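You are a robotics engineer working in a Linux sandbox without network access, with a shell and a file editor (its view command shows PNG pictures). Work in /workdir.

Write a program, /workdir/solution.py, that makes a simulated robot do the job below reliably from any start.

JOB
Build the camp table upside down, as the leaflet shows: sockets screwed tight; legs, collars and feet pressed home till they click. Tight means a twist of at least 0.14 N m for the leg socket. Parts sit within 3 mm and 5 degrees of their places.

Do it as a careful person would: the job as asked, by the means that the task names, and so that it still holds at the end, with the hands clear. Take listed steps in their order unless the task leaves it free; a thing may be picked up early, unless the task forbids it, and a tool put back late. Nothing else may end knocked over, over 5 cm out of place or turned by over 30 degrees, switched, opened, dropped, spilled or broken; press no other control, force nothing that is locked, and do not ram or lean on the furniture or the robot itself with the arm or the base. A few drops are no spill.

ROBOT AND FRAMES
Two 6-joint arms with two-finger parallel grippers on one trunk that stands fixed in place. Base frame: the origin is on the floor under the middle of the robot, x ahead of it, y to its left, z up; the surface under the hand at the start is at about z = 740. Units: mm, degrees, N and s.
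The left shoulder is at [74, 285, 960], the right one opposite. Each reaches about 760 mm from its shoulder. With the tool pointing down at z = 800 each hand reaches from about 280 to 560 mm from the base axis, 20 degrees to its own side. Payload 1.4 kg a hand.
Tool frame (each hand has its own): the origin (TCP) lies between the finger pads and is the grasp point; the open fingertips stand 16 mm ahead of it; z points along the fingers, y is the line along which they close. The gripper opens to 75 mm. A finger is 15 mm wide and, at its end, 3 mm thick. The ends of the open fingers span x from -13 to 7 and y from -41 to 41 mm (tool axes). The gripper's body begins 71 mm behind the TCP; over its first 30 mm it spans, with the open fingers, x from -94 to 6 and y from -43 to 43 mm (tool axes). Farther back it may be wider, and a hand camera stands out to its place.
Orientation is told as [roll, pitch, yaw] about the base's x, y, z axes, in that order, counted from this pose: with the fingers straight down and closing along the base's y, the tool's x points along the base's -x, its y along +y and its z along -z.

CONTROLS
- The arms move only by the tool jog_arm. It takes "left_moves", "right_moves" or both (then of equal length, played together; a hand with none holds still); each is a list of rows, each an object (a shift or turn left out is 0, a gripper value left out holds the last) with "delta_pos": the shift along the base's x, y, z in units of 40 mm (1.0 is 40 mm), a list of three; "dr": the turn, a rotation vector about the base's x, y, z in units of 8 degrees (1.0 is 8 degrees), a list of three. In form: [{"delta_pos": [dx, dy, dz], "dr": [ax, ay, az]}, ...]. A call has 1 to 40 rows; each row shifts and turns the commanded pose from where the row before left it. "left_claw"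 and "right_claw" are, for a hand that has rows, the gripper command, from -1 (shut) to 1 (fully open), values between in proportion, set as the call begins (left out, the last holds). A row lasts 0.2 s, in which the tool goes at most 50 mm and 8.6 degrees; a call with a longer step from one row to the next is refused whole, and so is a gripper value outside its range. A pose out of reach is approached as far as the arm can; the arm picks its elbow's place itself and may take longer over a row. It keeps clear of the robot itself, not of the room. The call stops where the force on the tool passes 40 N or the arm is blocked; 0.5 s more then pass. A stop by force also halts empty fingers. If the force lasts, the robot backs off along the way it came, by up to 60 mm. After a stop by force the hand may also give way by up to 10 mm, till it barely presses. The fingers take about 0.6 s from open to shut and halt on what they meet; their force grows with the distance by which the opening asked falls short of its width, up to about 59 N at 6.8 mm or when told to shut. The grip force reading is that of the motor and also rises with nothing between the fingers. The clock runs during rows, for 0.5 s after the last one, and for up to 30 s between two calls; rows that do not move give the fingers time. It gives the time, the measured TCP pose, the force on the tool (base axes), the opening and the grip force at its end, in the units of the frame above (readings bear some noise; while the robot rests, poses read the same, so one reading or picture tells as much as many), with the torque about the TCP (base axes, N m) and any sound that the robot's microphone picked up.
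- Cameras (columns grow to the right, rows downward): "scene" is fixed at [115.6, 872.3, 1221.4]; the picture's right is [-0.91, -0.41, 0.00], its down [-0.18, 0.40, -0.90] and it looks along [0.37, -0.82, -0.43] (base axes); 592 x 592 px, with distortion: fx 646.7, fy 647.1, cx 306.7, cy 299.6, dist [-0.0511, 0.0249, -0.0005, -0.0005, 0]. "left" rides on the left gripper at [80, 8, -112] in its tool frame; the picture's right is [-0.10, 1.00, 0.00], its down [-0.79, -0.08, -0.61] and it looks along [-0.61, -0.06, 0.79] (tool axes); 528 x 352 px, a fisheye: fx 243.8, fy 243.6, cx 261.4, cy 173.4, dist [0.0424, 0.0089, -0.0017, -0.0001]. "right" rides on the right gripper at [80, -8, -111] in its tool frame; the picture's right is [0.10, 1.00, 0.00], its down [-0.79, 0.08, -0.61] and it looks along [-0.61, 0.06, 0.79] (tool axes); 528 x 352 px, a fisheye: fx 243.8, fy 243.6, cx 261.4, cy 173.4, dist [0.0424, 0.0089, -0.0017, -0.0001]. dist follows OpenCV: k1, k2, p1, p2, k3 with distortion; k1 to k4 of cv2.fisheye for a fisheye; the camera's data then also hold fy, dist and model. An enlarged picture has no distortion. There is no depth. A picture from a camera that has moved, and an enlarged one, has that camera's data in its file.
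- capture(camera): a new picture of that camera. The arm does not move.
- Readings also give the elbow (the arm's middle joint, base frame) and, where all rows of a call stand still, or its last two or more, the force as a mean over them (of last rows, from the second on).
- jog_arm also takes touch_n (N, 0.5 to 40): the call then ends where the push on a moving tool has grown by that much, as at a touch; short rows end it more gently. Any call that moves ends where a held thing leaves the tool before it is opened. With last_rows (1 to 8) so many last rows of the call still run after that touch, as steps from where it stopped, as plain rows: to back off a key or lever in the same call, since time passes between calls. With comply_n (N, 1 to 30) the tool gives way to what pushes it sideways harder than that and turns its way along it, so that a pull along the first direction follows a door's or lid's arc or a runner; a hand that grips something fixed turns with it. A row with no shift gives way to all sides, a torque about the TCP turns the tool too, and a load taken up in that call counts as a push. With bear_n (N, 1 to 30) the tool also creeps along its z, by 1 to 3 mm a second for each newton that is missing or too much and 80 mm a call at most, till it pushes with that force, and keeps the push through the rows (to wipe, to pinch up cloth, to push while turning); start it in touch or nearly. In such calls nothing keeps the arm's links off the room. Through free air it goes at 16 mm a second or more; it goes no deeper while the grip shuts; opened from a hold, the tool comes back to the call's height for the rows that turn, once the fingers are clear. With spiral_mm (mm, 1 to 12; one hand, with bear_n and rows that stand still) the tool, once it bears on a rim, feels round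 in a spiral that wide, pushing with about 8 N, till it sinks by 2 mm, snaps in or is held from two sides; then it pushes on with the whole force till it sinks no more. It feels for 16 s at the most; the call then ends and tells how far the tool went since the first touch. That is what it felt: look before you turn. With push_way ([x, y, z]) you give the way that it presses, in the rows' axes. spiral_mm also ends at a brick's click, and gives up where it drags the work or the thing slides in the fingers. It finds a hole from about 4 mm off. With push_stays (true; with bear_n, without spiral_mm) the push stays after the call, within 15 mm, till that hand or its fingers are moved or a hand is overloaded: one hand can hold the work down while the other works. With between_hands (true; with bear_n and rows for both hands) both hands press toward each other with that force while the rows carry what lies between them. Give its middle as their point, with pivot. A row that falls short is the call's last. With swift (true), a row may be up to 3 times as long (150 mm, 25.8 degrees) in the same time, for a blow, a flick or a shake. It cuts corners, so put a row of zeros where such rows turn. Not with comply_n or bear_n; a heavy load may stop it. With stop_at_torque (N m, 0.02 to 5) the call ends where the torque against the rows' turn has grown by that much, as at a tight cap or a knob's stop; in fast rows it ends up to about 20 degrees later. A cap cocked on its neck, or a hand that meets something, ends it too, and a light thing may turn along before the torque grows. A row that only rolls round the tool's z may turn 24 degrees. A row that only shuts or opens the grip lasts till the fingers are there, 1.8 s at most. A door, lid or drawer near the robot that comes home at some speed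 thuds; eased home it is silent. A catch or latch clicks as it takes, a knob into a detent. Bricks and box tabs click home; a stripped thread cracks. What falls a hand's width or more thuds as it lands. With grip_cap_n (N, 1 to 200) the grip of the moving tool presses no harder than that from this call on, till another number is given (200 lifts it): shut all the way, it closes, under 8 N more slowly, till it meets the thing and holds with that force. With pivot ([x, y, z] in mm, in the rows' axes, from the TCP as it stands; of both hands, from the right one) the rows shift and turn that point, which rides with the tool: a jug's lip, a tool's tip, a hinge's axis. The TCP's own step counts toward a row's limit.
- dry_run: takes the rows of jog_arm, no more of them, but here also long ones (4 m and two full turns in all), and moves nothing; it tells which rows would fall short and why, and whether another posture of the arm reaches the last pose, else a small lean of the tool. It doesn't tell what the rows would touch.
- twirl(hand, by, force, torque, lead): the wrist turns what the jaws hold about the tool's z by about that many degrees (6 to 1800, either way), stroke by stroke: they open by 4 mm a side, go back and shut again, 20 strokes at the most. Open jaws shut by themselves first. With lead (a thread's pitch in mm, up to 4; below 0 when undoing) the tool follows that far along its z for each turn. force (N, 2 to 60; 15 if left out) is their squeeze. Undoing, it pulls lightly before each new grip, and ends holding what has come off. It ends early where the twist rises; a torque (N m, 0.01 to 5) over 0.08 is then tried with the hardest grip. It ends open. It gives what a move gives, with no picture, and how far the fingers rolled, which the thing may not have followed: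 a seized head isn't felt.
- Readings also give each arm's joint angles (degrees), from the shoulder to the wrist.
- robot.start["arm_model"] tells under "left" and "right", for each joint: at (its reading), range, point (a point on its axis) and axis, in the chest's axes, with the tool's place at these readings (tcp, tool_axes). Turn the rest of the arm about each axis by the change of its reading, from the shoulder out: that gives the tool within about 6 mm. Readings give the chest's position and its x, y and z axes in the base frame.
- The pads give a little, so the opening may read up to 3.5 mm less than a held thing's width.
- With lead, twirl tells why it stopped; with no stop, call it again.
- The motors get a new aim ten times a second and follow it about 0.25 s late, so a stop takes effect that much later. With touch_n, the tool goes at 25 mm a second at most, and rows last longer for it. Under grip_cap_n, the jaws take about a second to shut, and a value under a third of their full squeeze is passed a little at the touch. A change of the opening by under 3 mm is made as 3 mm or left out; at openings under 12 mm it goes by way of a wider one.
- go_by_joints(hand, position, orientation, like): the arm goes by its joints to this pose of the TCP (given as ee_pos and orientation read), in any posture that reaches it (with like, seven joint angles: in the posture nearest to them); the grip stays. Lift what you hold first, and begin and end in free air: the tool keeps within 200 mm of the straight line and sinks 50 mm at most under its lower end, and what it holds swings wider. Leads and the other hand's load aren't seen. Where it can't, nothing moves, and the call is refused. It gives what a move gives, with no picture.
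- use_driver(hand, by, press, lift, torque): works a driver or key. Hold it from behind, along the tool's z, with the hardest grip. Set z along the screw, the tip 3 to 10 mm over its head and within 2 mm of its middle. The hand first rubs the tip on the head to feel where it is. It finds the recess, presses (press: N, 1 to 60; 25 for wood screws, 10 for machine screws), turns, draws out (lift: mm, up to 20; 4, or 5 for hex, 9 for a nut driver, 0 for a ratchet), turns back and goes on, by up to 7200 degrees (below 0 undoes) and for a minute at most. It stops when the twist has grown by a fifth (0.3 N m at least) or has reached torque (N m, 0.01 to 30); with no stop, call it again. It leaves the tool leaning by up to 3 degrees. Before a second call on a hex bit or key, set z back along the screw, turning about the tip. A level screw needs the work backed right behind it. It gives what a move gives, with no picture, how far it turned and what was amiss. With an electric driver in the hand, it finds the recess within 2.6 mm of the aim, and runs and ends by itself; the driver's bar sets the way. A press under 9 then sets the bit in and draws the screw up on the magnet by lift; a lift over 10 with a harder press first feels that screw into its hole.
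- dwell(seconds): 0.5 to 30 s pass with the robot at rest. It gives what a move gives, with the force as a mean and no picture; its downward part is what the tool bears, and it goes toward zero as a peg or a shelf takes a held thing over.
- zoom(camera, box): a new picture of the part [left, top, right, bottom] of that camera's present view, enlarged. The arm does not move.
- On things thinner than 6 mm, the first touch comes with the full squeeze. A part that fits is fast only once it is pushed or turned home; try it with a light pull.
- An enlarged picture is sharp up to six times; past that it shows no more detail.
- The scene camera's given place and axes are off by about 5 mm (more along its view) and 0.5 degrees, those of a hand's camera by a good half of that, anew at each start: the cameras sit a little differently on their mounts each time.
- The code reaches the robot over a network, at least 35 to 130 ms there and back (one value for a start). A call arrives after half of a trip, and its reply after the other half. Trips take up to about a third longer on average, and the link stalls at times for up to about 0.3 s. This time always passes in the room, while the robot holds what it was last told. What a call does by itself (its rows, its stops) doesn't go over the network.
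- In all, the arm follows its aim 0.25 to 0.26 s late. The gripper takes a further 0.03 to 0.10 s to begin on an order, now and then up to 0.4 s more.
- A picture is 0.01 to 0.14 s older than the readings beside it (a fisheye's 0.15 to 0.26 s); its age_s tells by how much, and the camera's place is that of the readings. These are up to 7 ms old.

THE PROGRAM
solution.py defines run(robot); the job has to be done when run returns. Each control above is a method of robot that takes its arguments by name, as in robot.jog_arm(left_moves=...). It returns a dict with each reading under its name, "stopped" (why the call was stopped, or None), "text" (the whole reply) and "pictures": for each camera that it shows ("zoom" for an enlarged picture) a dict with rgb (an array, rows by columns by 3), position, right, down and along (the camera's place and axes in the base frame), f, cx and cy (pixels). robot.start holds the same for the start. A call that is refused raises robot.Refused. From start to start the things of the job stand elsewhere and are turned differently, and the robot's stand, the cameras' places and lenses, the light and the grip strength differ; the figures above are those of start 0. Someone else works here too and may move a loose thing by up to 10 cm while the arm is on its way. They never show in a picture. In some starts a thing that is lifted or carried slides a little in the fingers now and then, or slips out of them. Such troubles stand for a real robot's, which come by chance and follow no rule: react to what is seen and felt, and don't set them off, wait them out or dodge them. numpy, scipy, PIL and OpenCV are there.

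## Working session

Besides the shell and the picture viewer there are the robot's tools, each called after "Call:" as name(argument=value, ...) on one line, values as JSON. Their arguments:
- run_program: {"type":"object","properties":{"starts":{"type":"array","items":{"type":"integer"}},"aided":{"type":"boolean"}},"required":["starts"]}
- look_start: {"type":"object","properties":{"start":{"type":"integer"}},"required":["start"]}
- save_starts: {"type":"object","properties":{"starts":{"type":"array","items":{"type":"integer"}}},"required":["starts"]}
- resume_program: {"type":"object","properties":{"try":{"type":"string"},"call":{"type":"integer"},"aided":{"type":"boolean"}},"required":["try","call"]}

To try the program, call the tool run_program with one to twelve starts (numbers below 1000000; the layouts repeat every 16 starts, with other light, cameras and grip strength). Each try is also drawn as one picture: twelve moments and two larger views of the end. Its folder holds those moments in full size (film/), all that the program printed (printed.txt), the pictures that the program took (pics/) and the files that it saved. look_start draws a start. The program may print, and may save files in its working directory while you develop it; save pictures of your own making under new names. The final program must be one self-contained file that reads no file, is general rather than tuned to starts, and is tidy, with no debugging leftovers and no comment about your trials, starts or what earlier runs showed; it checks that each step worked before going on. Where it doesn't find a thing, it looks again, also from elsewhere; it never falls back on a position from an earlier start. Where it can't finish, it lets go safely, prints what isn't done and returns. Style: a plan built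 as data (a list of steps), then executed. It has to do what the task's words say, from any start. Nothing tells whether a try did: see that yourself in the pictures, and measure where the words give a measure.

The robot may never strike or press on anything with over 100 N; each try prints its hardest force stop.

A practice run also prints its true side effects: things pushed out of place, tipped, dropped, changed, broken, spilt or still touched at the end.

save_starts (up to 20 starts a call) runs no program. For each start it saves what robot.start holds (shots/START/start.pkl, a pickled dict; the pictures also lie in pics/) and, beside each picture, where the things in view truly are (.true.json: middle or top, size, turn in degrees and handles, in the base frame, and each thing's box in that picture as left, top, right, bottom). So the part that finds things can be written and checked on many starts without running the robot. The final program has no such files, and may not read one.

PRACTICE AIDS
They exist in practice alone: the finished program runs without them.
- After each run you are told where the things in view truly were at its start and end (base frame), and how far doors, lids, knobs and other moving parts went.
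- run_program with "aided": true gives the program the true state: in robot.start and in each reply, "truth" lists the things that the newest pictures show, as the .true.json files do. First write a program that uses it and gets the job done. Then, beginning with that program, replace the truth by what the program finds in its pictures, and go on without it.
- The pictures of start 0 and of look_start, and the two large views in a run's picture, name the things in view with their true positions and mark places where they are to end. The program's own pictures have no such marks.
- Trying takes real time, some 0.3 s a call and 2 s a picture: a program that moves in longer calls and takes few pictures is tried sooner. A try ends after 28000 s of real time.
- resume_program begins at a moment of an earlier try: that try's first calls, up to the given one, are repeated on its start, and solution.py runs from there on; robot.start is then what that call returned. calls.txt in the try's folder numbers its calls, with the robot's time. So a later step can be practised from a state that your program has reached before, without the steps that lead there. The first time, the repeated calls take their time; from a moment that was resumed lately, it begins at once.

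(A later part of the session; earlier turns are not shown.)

```bash
cd /workdir; wc -l src/*; cat src/g_plan.py
```

```text
   203 src/a_geo.py
   146 src/b_shapes.py
   400 src/c_vision.py
   174 src/d_belief.py
   250 src/e_arm.py
   233 src/f_world.py
   420 src/g_plan.py
   154 src/h_find.py
   583 src/i_skills.py
  2563 total
# ---------------------------------------------------------------- grips, routes and paths

LIFT, HOVER = 34.0, 14.0
REGRIP = 1.2
JOINT_LEVERS = np.array([9, 8, 6, 4, 3.5, 2.5])
CHANCE = np.random.default_rng(0)


@dataclass
class Grasp:
    """The tool's pose in a part's frame, the width held, the opening to come with, and how poor a hold it is."""
    frame: np.ndarray
    width: float
    opening: float
    cost: float


def in_view(points, width):
    """Whether the hand's camera has a free sight of these tool-frame points."""
    local = carry(inverse(EYE), points)
    framed = np.abs(np.arctan2(local[:, :2], local[:, 2:])) < np.radians([50, 37])
    free = angle((points - EYE[:3, 3]) * [1, 0, 1], UP) < (50 if width > 11 else 27)
    return framed.all(-1) & free


def rod_grasps(shape):
    """Pinches of a brace's rod, deep ones for a cradle and shallow ones for a level surface."""
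    low, high, width = shape.bands[0]
    found = []
    for turn, roll, tilt, floor in itertools.product((0, 180), range(-45, 46, 15), range(-45, 46, 15), (-4.5, 1.7)):
        opening = width + (14 if abs(roll) < 20 and floor < 0 else 7)
        tool = shift(z=5) @ spin(EX, roll) @ pointing(turn, tilt, (0, 0, 0))
        lowest = carry(tool, block((-5.6, -opening / 2 - 2.7, 0), (7, opening / 2 + 2.7, 0)))[:, 2].min()
        reach = min(7.0, (lowest - floor) / -tool[2, 2])
        grip = reach + 6 * math.tan(math.radians(abs(tilt)))
        cost = abs(roll) / 60 + abs(tilt) / 150 + 2 / max(grip, 0.1) + 1.0 * (floor > 0)
        found += [Grasp(shift(along) @ tool @ shift(z=reach - 16), width, opening, cost + abs(along) / 120)
                  for along in np.linspace(low + 16, high - 16, 5) if grip > 3]
    return found


@functools.cache
def grasps(kind):
    """A spread of pinches in which the fingers have a line of contact and touch nothing else."""
    shape = SHAPES[kind]
    if shape.rod:
        return rod_grasps(shape)
    body, sections, found = Obstacles([], shape.cylinders), np.array(FINGER)[::-1], []
    for (low, high, width), tilt in itertools.product(shape.bands, range(-140, 141, 10)):
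        line = balls(np.outer(np.arange(low + 0.25, high, 0.5), UP), 0)
        cover = hand_balls(round(width + 1.5))
        fingers, rest = cover[cover[:, 3] <= 2] * [1, 1, 1, 0], cover[cover[:, 3] > 2]
        short = high - low < 25
        heights = spaced(low - 2, high + 2, 1) if short else spaced(low + 9, high - 9, 25)
        tools = np.array([pointing(0, tilt, (0, 0, height)) @ shift(z=-depth) for height in heights for depth in (2, 6, 9.5)])
        x, _, z = np.moveaxis(carry_balls(inverse(tools), line)[..., :3], -1, 0)
        inside = np.minimum(np.minimum(16 - z, 7 - x), 0.8 * (x - np.interp(z, sections[:, 0], sections[:, 1])))
        contact = np.minimum(np.sum(np.clip((inside - 1) / 3, 0, 1) * (z > -25), -1) / 2, 14)
        placed = carry_balls(tools, fingers)
        fine = (contact > 3.4) & (body.gap(placed) > 0) & (body.gap(carry_balls(tools, rest)) > 3)
        if abs(tilt) < 70:
            fine &= placed[..., 2].min(-1) > 2.4
        tips = (tools @ shift(z=16))[:, :3, 3]
        merit = np.where(fine, contact + 0.02 * (tips[:, 2] - 5 * np.abs(tips[:, 0])), -np.inf)
        for _ in range(4):
            k = merit.argmax()
            if np.isfinite(merit[k]):
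                unseen = not in_view(carry(inverse(tools[k]), [[0, 0, shape.middle[2] * short]]), width)[0]
                found.append(Grasp(tools[k], width, width + 14, 4 / contact[k] + 1.5 * unseen))
                merit[norm(tips - tips[k]) < (2.9 if short else 12)] = -np.inf
    if kind == "socket":
        found += [Grasp(shift(*shape.middle) @ spin(EX, side) @ pointing(0, 0, (0, 0, 13)), 40, 54, 0.9) for side in (-90, 90)]
    return found


@functools.cache
def rough_grasps(kind):
    """Narrow, shallow and slanted pinches for getting a part out of a tight place, and the holds that they straighten into."""
    shape, picks, holds = SHAPES[kind], [], []
    shallow = [Grasp(pointing(0, tilt, (0, 0, (low + high) / 2)) @ shift(x=aside, z=-12.7), width, width + 14, 0.85)
               for low, high, width in shape.bands for tilt in range(-140, 141, 10) for aside in (0.5, 3.5) if shape.height < 25]
    for grasp, slant in itertools.product(grasps(kind) + shallow, (0,) if shape.long else range(-24, 25, 8)):
        frame = shift(*shape.middle) @ spin(EX, slant) @ shift(*-shape.middle) @ grasp.frame
        across = carry(inverse(frame), shape.vertices)[:, 1]
        opening = round((np.ptp(across) if slant else grasp.width) + 7)
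        frame = frame @ shift(y=(across.min() + across.max()) / 2 * bool(slant))
        picks.append(Grasp(frame, grasp.width, opening, grasp.cost + abs(slant) / 20))
        holds.append(replace(grasp, opening=opening))
    return picks, holds


def strain(joints, least=3.0):
    room = joint_room(joints)
    awkward = np.abs(joints[..., 4:] - [90, 0]).sum(-1) / 300 + np.maximum(0, 65 - joints[..., 2]) / 60
    return np.where(room > least, np.maximum(0, 1 - room / 18), np.inf) + awkward


def pressing_cost(hand, joints, force):
    """How badly postures suit for pressing: the joints give way, and the pose aimed at has to be within reach."""
    pressed, give = joints + wind_up(hand, joints, -force * UP), lag(hand, joints, force) / MOST_LAG
    free = Obstacles([TRUNK], ARM_BASES).gap(bulk_balls(hand, pressed, forward(hand, pressed))) > 0
    return np.where(free & (joint_room(pressed) > 0), give + 2 * np.maximum(0, give - 1), 3)


class Stance:
    """A pose of a part, maybe on supports that it is slid onto, and what coming and going there costs each hand.

    The costs, by grasp and symmetry, begin as hopeful guesses and are checked on demand.
    """

    def __init__(self, world, part, frame, rise=LIFT, supports=(), force=0.0, extra=0.0, spare=0.0, choices=None,
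                 postures=PARKED):
        rise = world.mouth(supports[0])[2] - frame[2, 3] + HOVER if supports else rise
        self.world, self.part, self.frame, self.rise, self.supports = world, part, frame, rise, supports
        self.force, self.extra, self.spare, self.postures = force, extra, spare, postures
        self.base = world.ground(frame)
        self.local, self.grasps = inverse(world.base(self.base)) @ frame, choices or grasps(part.kind)
        self.tools = frame @ SHAPES[part.kind].symmetries @ np.array([grasp.frame for grasp in self.grasps])[:, None]
        self.openings = np.array([grasp.opening for grasp in self.grasps])
        heights = self.tools[..., 2, :] @ np.array([(7, 0, 16, 1), (-5.6, 0, 16, 1), (-94, 0, -63, 1), (87, 0, -120, 1)]).T
        sideways = np.abs(self.tools[..., 2, 1])
        tips = heights[..., :2].min(-1) - sideways * (self.openings[:, None] / 2 + 2.7)
        body = np.minimum(heights[..., 2] - 43 * sideways, heights[..., 3] - 19) + BOARD_THICK
        above = np.minimum(tips, body) > world.level(carry(frame, SHAPES[part.kind].middle), -20) + 1.5
        self.costs, self.checked, self.obstacles = {}, {}, {}
        for hand in HANDS:
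            self.costs[hand], self.checked[hand] = np.full(above.shape, np.inf), np.zeros(above.shape, bool)
            guess = world.belief.guess_joints(hand, np.array([self.tools[above], moved(self.tools[above], rise * UP)]))
            self.costs[hand][above] = strain(guess, -3).max(0) + extra

    def check(self, hand, indices, count=3):
        """Checks the most hopeful symmetries of these grasps for reach and clearance, also on the way up and back."""
        costs, world = self.costs[hand], self.world
        best = np.argsort(costs[indices], axis=1)[:, :count]
        rows, columns = np.repeat(indices, best.shape[1]), best.ravel()
        fresh = np.isfinite(costs[rows, columns]) & ~self.checked[hand][rows, columns]
        rows, columns = rows[fresh], columns[fresh]
        if not len(rows):
            return
        if hand not in self.obstacles:
            self.obstacles[hand] = world.obstacles(hand, [self.part], postures=self.postures)
        tools = self.tools[rows, columns]
        ways = [moved(tools, share * self.rise * UP) for share in (0, 0.5, 1)]
        ways += [tools @ shift(z=-share * BACK_OFF) for share in (0.5, 1)]
        joints = world.belief.joints_for(hand, np.array(ways), 2)
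        found, least = strain(joints, 3 + self.spare).max(0) + self.extra, np.full(len(rows), np.inf)
        if self.force:
            found += pressing_cost(hand, joints[0], self.force)
        for posture, opening in itertools.product(joints, set(self.openings[rows])):
            alive = np.isfinite(found) & (least > 1.5) & (self.openings[rows] == opening)
            if alive.any():
                gaps = world.gaps(self.obstacles[hand], hand, posture[alive], opening, spare=self.spare)
                least[alive] = np.minimum(least[alive], gaps)
        found += 0.5 * np.maximum(0, 1 - least / 10) + 1.0 * np.maximum(0, 1 - least / 4)
        found += 2.5 * np.maximum(0, 1 - self.things.gap(bulk_balls(hand, joints[0], tools)) / 14)
        costs[rows, columns] = np.where(least > 1.5, found, np.inf)
        self.checked[hand][rows, columns] = True

    def things(self):
        return self.world.obstacles(skip=[self.part], surfaces=False)

    def hopes(self):
        """Costs by hand, grasp and symmetry; unchecked ones count as a little worse than guessed."""
        return np.array([self.costs[hand] + 0.3 * ~self.checked[hand] for hand in HANDS])

    def best(self, hand):
        """The cheapest cost and tool pose for one hand."""
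        while True:
            hopes = self.hopes()[HANDS.index(hand)]
            g, k = np.unravel_index(hopes.argmin(), hopes.shape)
            if np.isinf(hopes[g, k]) or self.checked[hand][g, k]:
                return hopes[g, k], self.tools[g, k]
            self.check(hand, np.argsort(hopes.min(1))[:8])


@dataclass
class Move:
    """One grip; pick is the tool's pose in the part's frame."""
    hand: str
    grasp: Grasp
    pick: np.ndarray
    target: Stance


def cheapest_moves(start, stops, goals, limit=np.inf):
    """The cheapest chain of grips from a stance to a goal, by way of any stops, and its cost."""
    if not goals:
        return [], np.inf
    nodes = [start, *stops, *goals]
    own = np.array([grasp.cost for grasp in start.grasps]) + REGRIP
    own = own + start.world.whim * (CHANCE.random((2, len(own))) + CHANCE.random((2, 1)))
    hopes = np.array([node.hopes().min(-1) for node in nodes], np.float32)
    lengths = np.array([(hope + own + hopes).min((1, 2)) for hope in hopes])
    while True:
        graph = np.where(np.isfinite(lengths), lengths, 0)
        graph[-len(goals):] = 0
        costs, before = dijkstra(graph, indices=0, return_predecessors=True)
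        path = [len(nodes) - len(goals) + costs[-len(goals):].argmin()]
        if not costs[path[0]] < limit:
            return [], np.inf
        while path[0]:
            path.insert(0, before[path[0]])
        moves = []
        for i, j in zip(path, path[1:]):
            both = hopes[i] + own + hopes[j]
            h, g = np.unravel_index(both.argmin(), both.shape)
            hand, picks = HANDS[h], {k: nodes[k].hopes()[h, g].argmin() for k in (i, j)}
            if all(nodes[k].checked[hand][g, picks[k]] for k in (i, j)):
                moves.append(Move(hand, nodes[j].grasps[g], inverse(nodes[i].frame) @ nodes[i].tools[g, picks[i]], nodes[j]))
                continue
            for k in (i, j):
                nodes[k].check(hand, np.argsort(both[h])[:min(8, np.isfinite(both[h]).sum())])
                hopes[k] = nodes[k].hopes().min(-1)
                lengths[k] = lengths[:, k] = (hopes[k] + own + hopes).min((1, 2))
            break
        else:
            return moves, costs[path[-1]]


def free_spots(world, part, anchors, heading=0):
    """Level places with room around them for a part, one near each anchor and well apart."""
    shape, board = SHAPES[part.kind], world.belief.board
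    length = 2 * shape.rod or shape.height * (part.kind == "leg")
    reach = 20 if length else shape.height / 2 + 12
    offsets = spaced(-length / 2, length / 2, 25)[:, None] * (rotation(heading * UP) @ EX)
    spots = carry(board, [(x, y, 0) for x in range(-130, 131, 13) for y in range(-520, 400, 13)])
    ends = spots[:, None] + offsets[[0, len(offsets) // 2, -1]]
    spots[:, 2] = world.level(ends, reach + 4).max(1)
    spots = spots[spots[:, 2] == world.level(ends, -reach - 4).min(1)]
    obstacles = world.obstacles(skip=[part], surfaces=False)
    room = obstacles.gap(balls(spots[:, None] + offsets + 12 * UP, reach).reshape(len(spots), -1, 4))
    wide = obstacles.gap(balls(spots + 90 * UP, 60)[:, None])
    costs, chosen = np.where(room > 4, -room / 25 - wide / 50, np.inf), []
    for anchor in anchors:
        if np.isfinite(costs).any():
            chosen.append(spots[np.argmin(costs + norm((spots - anchor)[:, :2]) / 150)])
            costs[norm(spots - chosen[-1]) < 45] = np.inf
    return chosen


def stages(world, part, goal, choices=None):
    """Stances in which a part can be set down to be gripped anew."""
    shape, board, top = SHAPES[part.kind], world.belief.board, world.belief.top
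    anchors = np.array([(*xy, goal[2]) for xy in ((420, 0), (420, -220), goal[:2], (400, 120), (450, 300))])
    if shape.rod:
        frames = [board @ shift(0, y, 7) for kind, y in CRADLES if kind == part.kind]
        if part.kind == "short brace" and not world.loose("long brace"):
            frames += [top @ shift(0, y, home("long brace", 0)[2, 3] + 8.5) for y in (0, -50, 50)]
        frames += [resting(part.kind, 0, heading, spot) for heading in (0, 90, 45, 135)
                   for spot in free_spots(world, part, anchors, heading)]
    elif part.kind == "leg":
        frames = [resting(part.kind, 90, heading + turn, spot) for heading in range(0, 180, 30)
                  for spot in free_spots(world, part, anchors[:2], heading) for turn in (0, 180)]
    else:
        spots = free_spots(world, part, np.vstack([anchors] * 2))
        frames = [resting(part.kind, 0, 0, spot) for spot in spots]
        frames += [resting(part.kind, shape.tilts[1], heading, spot) for spot in spots[:2] for heading in range(0, 360, 45)]
    taken = [world.frame(other) for other in world.parts if other.kind == part.kind and other.base not in HANDS]
    places = [(frame, []) for frame in frames] + [(world.frame(cup), [cup]) for cup in world.loose("cup") if part.kind == "leg"]
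    for frame, supports in places:
        if all(norm(other[:3, 3] - frame[:3, 3]) > 20 or angle(other[:3, 2], frame[:3, 2]) > 20 for other in taken):
            yield Stance(world, part, frame, supports=supports, spare=3, choices=choices)


def route(world, part, goals):
    """The moves that take a part to one of its goals; none if there is no way."""
    start = Stance(world, part, world.frame(part))
    moves, cost = cheapest_moves(start, [], goals)
    if goals and cost > 4.5:
        longer, _ = cheapest_moves(start, list(stages(world, part, goals[0].frame[:3, 3])), goals, cost - 0.5)
        moves = longer or moves
    return moves


def havens(world, part, blocked, choices=None):
    """Stances in which a part is away from a blocked one. A leg waits best in a socket; collars and feet keep off the top."""
    sockets = [other for other in world.parts if other.kind == "socket" and other.done and not world.fitted("leg", other.slot)]
    if part.kind == "leg" and sockets:
        return [Stance(world, part, world.belief.top @ home("leg", socket.slot), supports=[socket]) for socket in sockets]
    return [stance for stance in stages(world, part, world.middle(part), choices)
            if norm((stance.frame[:3, 3] - world.middle(blocked))[:2]) > (80 if part is blocked else 170)
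            and not (part.kind in TOPPINGS and world.ground(stance.frame, 65) == "top")]


def rough_move(world, part):
    """A part and a move that gets it out of a tight place, if there is one."""
    picks, holds = rough_grasps(part.kind)
    moves, _ = cheapest_moves(Stance(world, part, world.frame(part), choices=picks), [], havens(world, part, part, holds))
    return (part, moves[0]) if moves else None


def clearing_move(world, part):
    """One of the fewest loose things that keep a part from being taken, and a move that gets it out of the way."""
    near = sorted((other for kind in STOCK for other in world.loose(kind) if other is not part),
                  key=lambda other: norm((world.middle(other) - world.middle(part))[:2]))[:4]
    for group in (group for count in (1, 2, 3) for group in itertools.combinations(near, count)):
        start = Stance(world.without(group), part, world.frame(part), choices=rough_grasps(part.kind)[0])
        if any(start.best(hand)[0] < 2.5 + len(group) for hand in HANDS):
            for other in group:
                if moves := route(world, other, havens(world, other, part)):
                    return other, moves[0]
    return None


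def hemmed_in(world, plan):
    """The loose collars and feet that the top may sweep away, or that will be hard to take once the legs and braces stand."""
    later = world.without([part for part in world.parts if SHAPES[part.kind].long])
    later.parts += [Part(step.kind, "top", home(step.kind, step.slot)) for step in plan if step.kind not in TOPPINGS]
    starts = [Stance(later, part, world.frame(part)) for kind in TOPPINGS for part in world.loose(kind)]
    sweep = 38 if world.loose("socket") else 0
    return [start.part for start in starts if world.ground(start.frame, sweep) == "top"
            or world.ground(start.frame, 100) == "top" and min(start.best(hand)[0] for hand in HANDS) > 2]


def firmest_move(world, part):
    """The grip that suits best for pressing a part where it stands."""
    start, goal = (Stance(world, part, world.frame(part), 0, force=25) for _ in range(2))
    moves, _ = cheapest_moves(start, [], [goal])
    if not moves:
        raise Setback(f"the {part.kind} can't be gripped where it stands")
    return moves[0]


def longest_stroke(world, part, frame):
    """The hand, the grasp and the clockwise run of spins, in degrees, that turn a socket best."""
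    upper = {round(angle(grasp.frame[:3, 2], -UP)): replace(grasp, width=27, opening=44) for grasp in grasps(part.kind)[::-1]
             if grasp.frame[2, 3] > 25 and grasp.frame[0, 2] >= 0 and grasp.frame[2, 2] < -0.45}
    stance, best = Stance(world, part, frame, 5, spare=3, choices=list(upper.values()), postures=WATCHING), (0.0, None)
    for hand in HANDS:
        stance.check(hand, np.arange(len(upper)), 36)
        for (tilt, grasp), costs in zip(upper.items(), stance.costs[hand]):
            for first, count in itertools.product(range(36), range(4, 19)):
                merit = np.sum(1.3 - costs[(first - np.arange(count)) % 36]) * (1 - tilt / 120)
                if merit > best[0]:
                    best = (merit, (hand, grasp, 10.0 * (first - np.arange(count))))
    if not best[0]:
        raise Setback("there is no room to turn the socket")
    return best[1]


def joint_span(start, end):
    """About how far the hand travels between two postures, in mm."""
    return norm((end - start) * JOINT_LEVERS)


def find_path(world, hand, goal, width, load, margin):
    """Joint waypoints to a goal posture, by way of raised postures where the straight way is blocked."""
    start, obstacles = world.arms[hand].joints, world.obstacles(hand)
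    ends = np.array([start, goal])
    tight = world.gaps(obstacles, hand, ends, width, load) - 1.5

    @functools.cache
    def free(i, j):
        samples = np.linspace(nodes[i], nodes[j], 2 + int(joint_span(nodes[i], nodes[j]) / 12))
        needed = np.minimum(margin, (tight + 0.15 * joint_span(ends, samples[:, None])).min(-1))
        return all((world.gaps(obstacles, hand, samples[k::4], width, load) >= needed[k::4]).all()
                   for k in range(min(4, len(samples))))

    def way_out(joints):
        for _ in range(12):
            tries = np.clip(joints + CHANCE.normal(0, 7 / JOINT_LEVERS, (40, 6)), JOINT_LOW + 2, JOINT_HIGH - 2)
            joints = tries[np.argmax(world.gaps(obstacles, hand, tries, width, load) + 0.3 * forward(hand, tries)[:, 2, 3])]
            yield joints

    tools = world.belief.tool(hand, ends)
    lifts = [np.array([0, -a, -b, c, 0, 0]) for a, b, c in ((12, 0, 6), (25, 0, 12), (25, 20, 30), (45, -10, 20))]
    near = [[joints + lift for lift in lifts]
            + [world.belief.joints_for(hand, moved(tool, up * UP - back * unit((tool[:3, 3] - MOUNT[hand]) * [1, 1, 0])), 2)
               for up, back in ((40, 0), (90, 0), (150, 0), (40, 60), (110, 70), (200, 80))]
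            + [world.belief.joints_for(hand, tool @ shift(z=-70), 2)] for joints, tool in zip(ends, tools)]
    nodes = [start, goal] + [joints for side in near for joints in side if joint_room(joints) > 1]
    nodes += list(np.clip(CHANCE.normal(ends.mean(0) - [0, 25, 5, 0, 0, 0], [20, 15, 20, 25, 20, 30], (12, 6)),
                          JOINT_LOW + 5, JOINT_HIGH - 5))
    nodes = np.array(nodes + [joints for end in ends if margin < 15 for joints in way_out(end)])
    usable = np.r_[True, True, world.gaps(obstacles, hand, nodes[2:], width, load) > min(margin, tight.min() + 2)]
    lengths = np.where(usable & usable[:, None], joint_span(nodes, nodes[:, None]) + 40, np.inf)
    while True:
        _, before = dijkstra(np.where(np.isfinite(lengths), lengths, 0), indices=1, return_predecessors=True)
        if before[0] < 0:
            return None
        path = [0]
        while path[-1] != 1:
            path.append(before[path[-1]])
        blocked = next((edge for edge in zip(path, path[1:]) if not free(*edge)), None)
        if blocked is None:
            return nodes[path[1:]]
        lengths[blocked], lengths[blocked[::-1]] = np.inf, np.inf


def viewpoints(world, hand, targets, distance, seen_from=(), skip=(), beside=None):
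    """Postures from which a hand's camera has a free view of some points, best first.

    The view is steep, or from the side where it is to watch the arm beside it at work.
    """
    target = np.mean(targets, 0)
    turns = np.array([pointing(heading, tilt, (0, 0, 0)) for heading in range(-120, 121, 15) for tilt in range(-15, 96, 10)])
    rays = np.concatenate([turns[:, :3, :3] @ rotation(-a * EY)[:, 2] for a in (12, 27)] * 4)
    ranges = np.repeat(distance * np.array([1, 1.25, 1.5, 1.8]), len(rays) // 4)
    eyes = target - rays * ranges[:, None]
    turns = np.concatenate([turns] * 8)
    joints = world.belief.joints_for(hand, moved(turns, eyes - turns[:, :3, :3] @ EYE[:3, 3]), 2)
    costs = (strain(joints) + np.abs(angle(rays, -UP) - (60 if beside else 0)) / 40 + ranges / distance
             + np.abs(joints[:, 4:] - [90, 0]).sum(-1) / 200 + joint_span(joints, world.arms[hand].joints) / 1500)
    for eye in seen_from:
        costs += 2 * np.maximum(0, 1 - angle(rays, target - eye) / 30)
        if beside:
            costs += 1.5 * np.abs(unit(rays[:, :2]) @ unit((target - eye)[:2])) ** 2 / len(seen_from)
    order = np.argsort(costs)[:min(400, np.isfinite(costs).sum())]
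    order = order[world.gaps(world.obstacles(hand, postures=None if beside else PARKED), hand, joints[order], OPEN) > 20][:80]
    things = world.obstacles(skip=skip, surfaces=False)
    for point in targets if len(order) else ():
        sights = point + (eyes[order] - point)[:, None] * np.linspace(0.08, 1, 30)[:, None]
        hidden = things.gap(balls(sights, 12).reshape(-1, 30, 4)) < 0
        hidden |= angle(np.einsum("nji,nj->ni", turns[order, :3, :3], point - eyes[order]) * [1, 0, 1], UP) > 30
        if beside:
            cover = np.vstack([carry_balls(beside.tool, hand_balls(round(beside.width))), link_balls(beside.hand, beside.joints)])
            hidden |= (cdist(sights.reshape(-1, 3), cover[:, :3]) < cover[:, 3] + 9).reshape(len(order), -1).any(1)
        costs[order] += 1.5 * hidden
    return list(joints[order[np.argsort(costs[order])]])
```

```bash
cd /workdir; cat /tmp/c1.py; echo ------; cat /tmp/c2.py; echo -----; cat dev/w2.py; echo ----; cat dev/lib.py; cat dev/base.py
```

```text
exec(open('/workdir/dev/base.py').read())
for cp in ('032_start68/cp03.pkl','032_start76/cp04.pkl','032_start68/cp00.pkl','032_start76/cp00.pkl'):
    b=load(cp);W=b.world
    p=max(W.loose('socket'),key=lambda p:W.middle(p)[0]);F=W.frame(p)
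    print(cp,W.middle(p),'axis',F[:3,2],'board',W.belief.value('board'))
    print([(q.kind,W.middle(q).round()) for q in sorted(W.parts,key=lambda q:norm(W.middle(q)-W.middle(p)))[1:8]])
    for name,skip in (('legs',[q for q in W.parts if q.kind=='leg']),('all',[q for q in W.parts if q is not p and q.kind!='stud'])):
      for ch,nm in ((grasps('socket'),'normal'),(rough_grasps('socket')[0],'rough')):
        s=Stance(W.without(skip),p,F,choices=ch);c,T=s.best('right')
        print('  ',name,nm,c,angle(T[:3,2],-UP).round(),W.belief.joints_for('right',T).round())
    for h in HANDS: print('  offsets',W.belief.value(h,'offset'),W.belief.value(h,'mount'))
------
exec(open('/workdir/dev/base.py').read())
rng=np.random.default_rng(0)
for cp in sys.argv[1:]:
    b=load(cp);W=b.world
    p=max(W.loose('socket'),key=lambda p:W.middle(p)[0]);F=W.frame(p);M=W.middle(p)
    print(cp,M,'axis',F[:3,2])
    W2=W.without([q for q in W.parts if q.kind in('leg','foot','collar') or q.kind=='socket' and q is not p])
    ob=W2.obstacles('right',postures=PARKED);ob0=W2.obstacles('right',[p],postures=PARKED)
    V=carry(F,SHAPES['socket'].vertices)
    N=200000
    hd=rng.uniform(-50,50,N);tl=rng.uniform(30,80,N);ro=rng.uniform(-120,120,N)
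    R=spin(UP,hd)@spin(EY,180-tl)@spin(UP,ro)
    s=rng.uniform(3,37,N);c=F[:3,3]+s[:,None]*F[:3,2]
    depth=rng.uniform(2,13,N);ax=rng.uniform(-5,8,N)
    T=moved(R,c)@pose(at=np.c_[-ax,0*ax,-depth])
    q=W.belief.guess_joints('right',T);ok=joint_room(q)>-2;T,hd,tl,ro,s,depth,ax=(x[ok] for x in(T,hd,tl,ro,s,depth,ax))
    cam=(T@np.array([[97,0,-98,1],[112,0,-118,1]]).T)[:,2].min(-1);ok=cam>741;T,hd,tl,ro,s,depth,ax=(x[ok] for x in(T,hd,tl,ro,s,depth,ax))
    q=W.belief.joints_for('right',T,3);ok=joint_room(q)>1;T,hd,tl,ro,s,depth,ax,q=(x[ok] for x in(T,hd,tl,ro,s,depth,ax,q))
    slant=90-angle(T[:,:3,1],F[:3,2]);print(len(T))
    ok=np.abs(slant)<35;ok|=np.abs(slant)>65
    T,hd,tl,ro,s,depth,ax,q,slant=(x[ok][:8000] for x in(T,hd,tl,ro,s,depth,ax,q,slant))
    best=np.full(len(T),-99.);bw=np.zeros(len(T))
    for w in (30,36,42,48,54):
        g=W2.gaps(ob,'right',q,w);bw=np.where(g>best,w,bw);best=np.maximum(best,g)
    for k in np.argsort(-best)[:22]: print(f'  gap {best[k]:.1f} w{bw[k]:.0f} hd{hd[k]:.0f} tl{tl[k]:.0f} ro{ro[k]:.0f} s{s[k]:.0f} depth{depth[k]:.0f} ax{ax[k]:.0f} slant{slant[k]:.0f}',q[k].round())
-----
exec(open('/workdir/dev/base.py').read())
for cp in sys.argv[1:]:
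    b=load(cp+'/cp00.pkl');W=b.world;print('==',cp,{k:sum(p.kind==k for p in W.parts) for k in STOCK},flush=True)
    for h in HANDS: setq(b,h,PARKED[h])
    def shift_aside(part,m):
        print('    aside',part.kind,W.middle(part).round(),desc(b,m),flush=True);W.put(part,m.target.frame);part.slot=m.target.supports[0].slot if m.target.supports else None
    def carry_out(part,m):
        print('    final',part.kind,W.middle(part).round(),desc(b,m),flush=True);return None,None
    b.shift_aside=shift_aside;b.carry_out=carry_out;b.survey=lambda k:None;b.confirm=lambda *a:None
    b.fetch_early(PLAN)
    for step in PLAN:
        t=time.time();p=W.fitted(step.kind,step.slot);H=W.belief.top@home(step.kind,step.slot)
        if step.kind not in TOPPINGS and not os.environ.get('ALL'): p=p or W.loose(step.kind)[0]
        try: p=p or b.deliver(step)[0]
        except Setback as e:
            print('  FAIL',step.kind,step.slot,e);p=(W.loose(step.kind) or [None])[0]
            if p is None: p=Part(step.kind);W.parts.append(p)
        W.put(p,H);p.slot=step.slot;p.done=True
        if time.time()-t>15: print('  slow',round(time.time()-t))
----
import glob,os
_src=os.environ.get('SRC','/workdir/src')
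for _f in sorted(glob.glob(_src+'/[a-z]_*.py')): exec(compile(open(_f).read(),_f,'exec'),globals())
np.set_printoptions(precision=2,suppress=True,linewidth=170)

import pickle
def undump(p):
    def fat(v):
        if isinstance(v,list): return [fat(x) for x in v]
        if isinstance(v,tuple) and len(v) and isinstance(v[0],str) and v[0]=='view':
            rgb=cv2.imdecode(v[1],1);w=View(dict(v[3],rgb=rgb),v[4]);w.hidden=np.unpackbits(v[2])[:w.hidden.size].reshape(w.hidden.shape).copy();w.slack=v[5];return w
        return v
    return fat(pickle.load(open(p,'rb')))
def draw(v,lines,path=None):
    from PIL import Image
    im=np.clip(v.rgb*(150/max(np.percentile(v.rgb,80),40)),0,255).astype(np.uint8)
    cs,_=cv2.findContours(v.hidden,cv2.RETR_LIST,cv2.CHAIN_APPROX_NONE);cv2.drawContours(im,cs,-1,(255,255,0),1)
    for l in lines:
        for u in v.project(l.points): cv2.circle(im,(int(round(u[0])),int(round(u[1]))),1,(255,0,0),-1)
    if path: Image.fromarray(im).save(path)
    return im
class _Fake:
    def __init__(s,start): s.start=start
def load(cp):
    bel,parts,st,arms,start=pickle.load(open('/workdir/runs/'+cp,'rb'));b=Builder(_Fake(start));vars(b.belief).update(bel);b.world.parts=[Part(**p) for p in parts];vars(b).update(st)
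    b.link.reply=st.get('reply_',start)
    return b
def setq(b,h,q):
    T=forward(h,np.array(q,float));a=b.link;a.reply=dict(a.reply)
    a.reply[h+'_ee_pos']=T[:3,3];a.reply[h+'_orientation']=Rotation.from_matrix(T[:3,:3]@np.diag([-1.,1,-1])).as_euler('xyz',degrees=True)
exec(open('/workdir/dev/lib.py').read())
import sys,json,glob,time
KIT={0:(435,50),1:(435,100),2:(535,0),3:(485,0),4:(535,100),5:(435,200),6:(485,50),7:(535,-50),8:(485,50),9:(385,100),10:(485,50),11:(435,0),12:(535,-50),13:(385,0),14:(385,50),15:(435,50)}
NAMES={'leg socket':'socket','lock collar':'collar','rubber foot':'foot','table leg':'leg','long brace':'long brace','short brace':'short brace'}
def truth_frame(t):
    k=NAMES[t['name']]
    return k,pose(at=t['centre'])@spin(UP,t['yaw']-90*(k not in('long brace','short brace')))@spin(EY,t['tilt'])@shift(*-SHAPES[k].middle)
def fake(s):
    d=pickle.load(open(f'/workdir/shots/{s}/start.pkl','rb'));b=Builder(_Fake(d));b.belief.begin(np.array([0,*KIT[s%16],751.]));W=b.world;seen={}
    for h in HANDS: setq(b,h,PARKED[h])
    for f in glob.glob(f'/workdir/shots/{s}/pics/*.true.json'):
        for t in json.load(open(f))['things']:
            if NAMES[t['name']] in('socket','collar','foot'): seen[tuple(t['centre'])]=truth_frame(t)
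    for k,F in seen.values(): p=Part(k,'board',None);W.put(p,F);W.parts.append(p)
    return b
def desc(b,m):
    g=m.grasp.frame;F=m.target.frame;_,tool=Stance(b.world,m.target.part,F,supports=m.target.supports,force=m.target.force,choices=[m.grasp]).best(m.hand)
    f=f" Fmax {MOST_LAG/lag(m.hand,backward(m.hand,tool),1):.0f}" if m.target.force else ''
    return f"{m.hand[0]} pt{angle(m.pick[:3,2],-UP):.0f} ga{angle(g[:3,2],-UP):.0f} w{m.grasp.width:.0f} > {F[:3,3].round(0).astype(int).tolist()} t{angle(F[:3,2],UP):.0f}{f};"
def restore(s,state):
    d=pickle.load(open(f'/workdir/shots/{s%16}/start.pkl','rb'));b=Builder(_Fake(d));bel,parts,reply=state
    vars(b.belief).update(bel);b.world.parts=[Part(**p) for p in parts];b.link.reply={**d,**reply};return b
def truths(s):
    out=[]
    for f in glob.glob(f'/workdir/shots/{s%16}/pics/*.true.json'):
        for t in json.load(open(f))['things']:
            if NAMES[t['name']] in('socket','collar','foot'): out.append((NAMES[t['name']],tuple(np.array(t['centre'])-[*KIT[s%16],751]),t['tilt']))
    return sorted(set(out))
```

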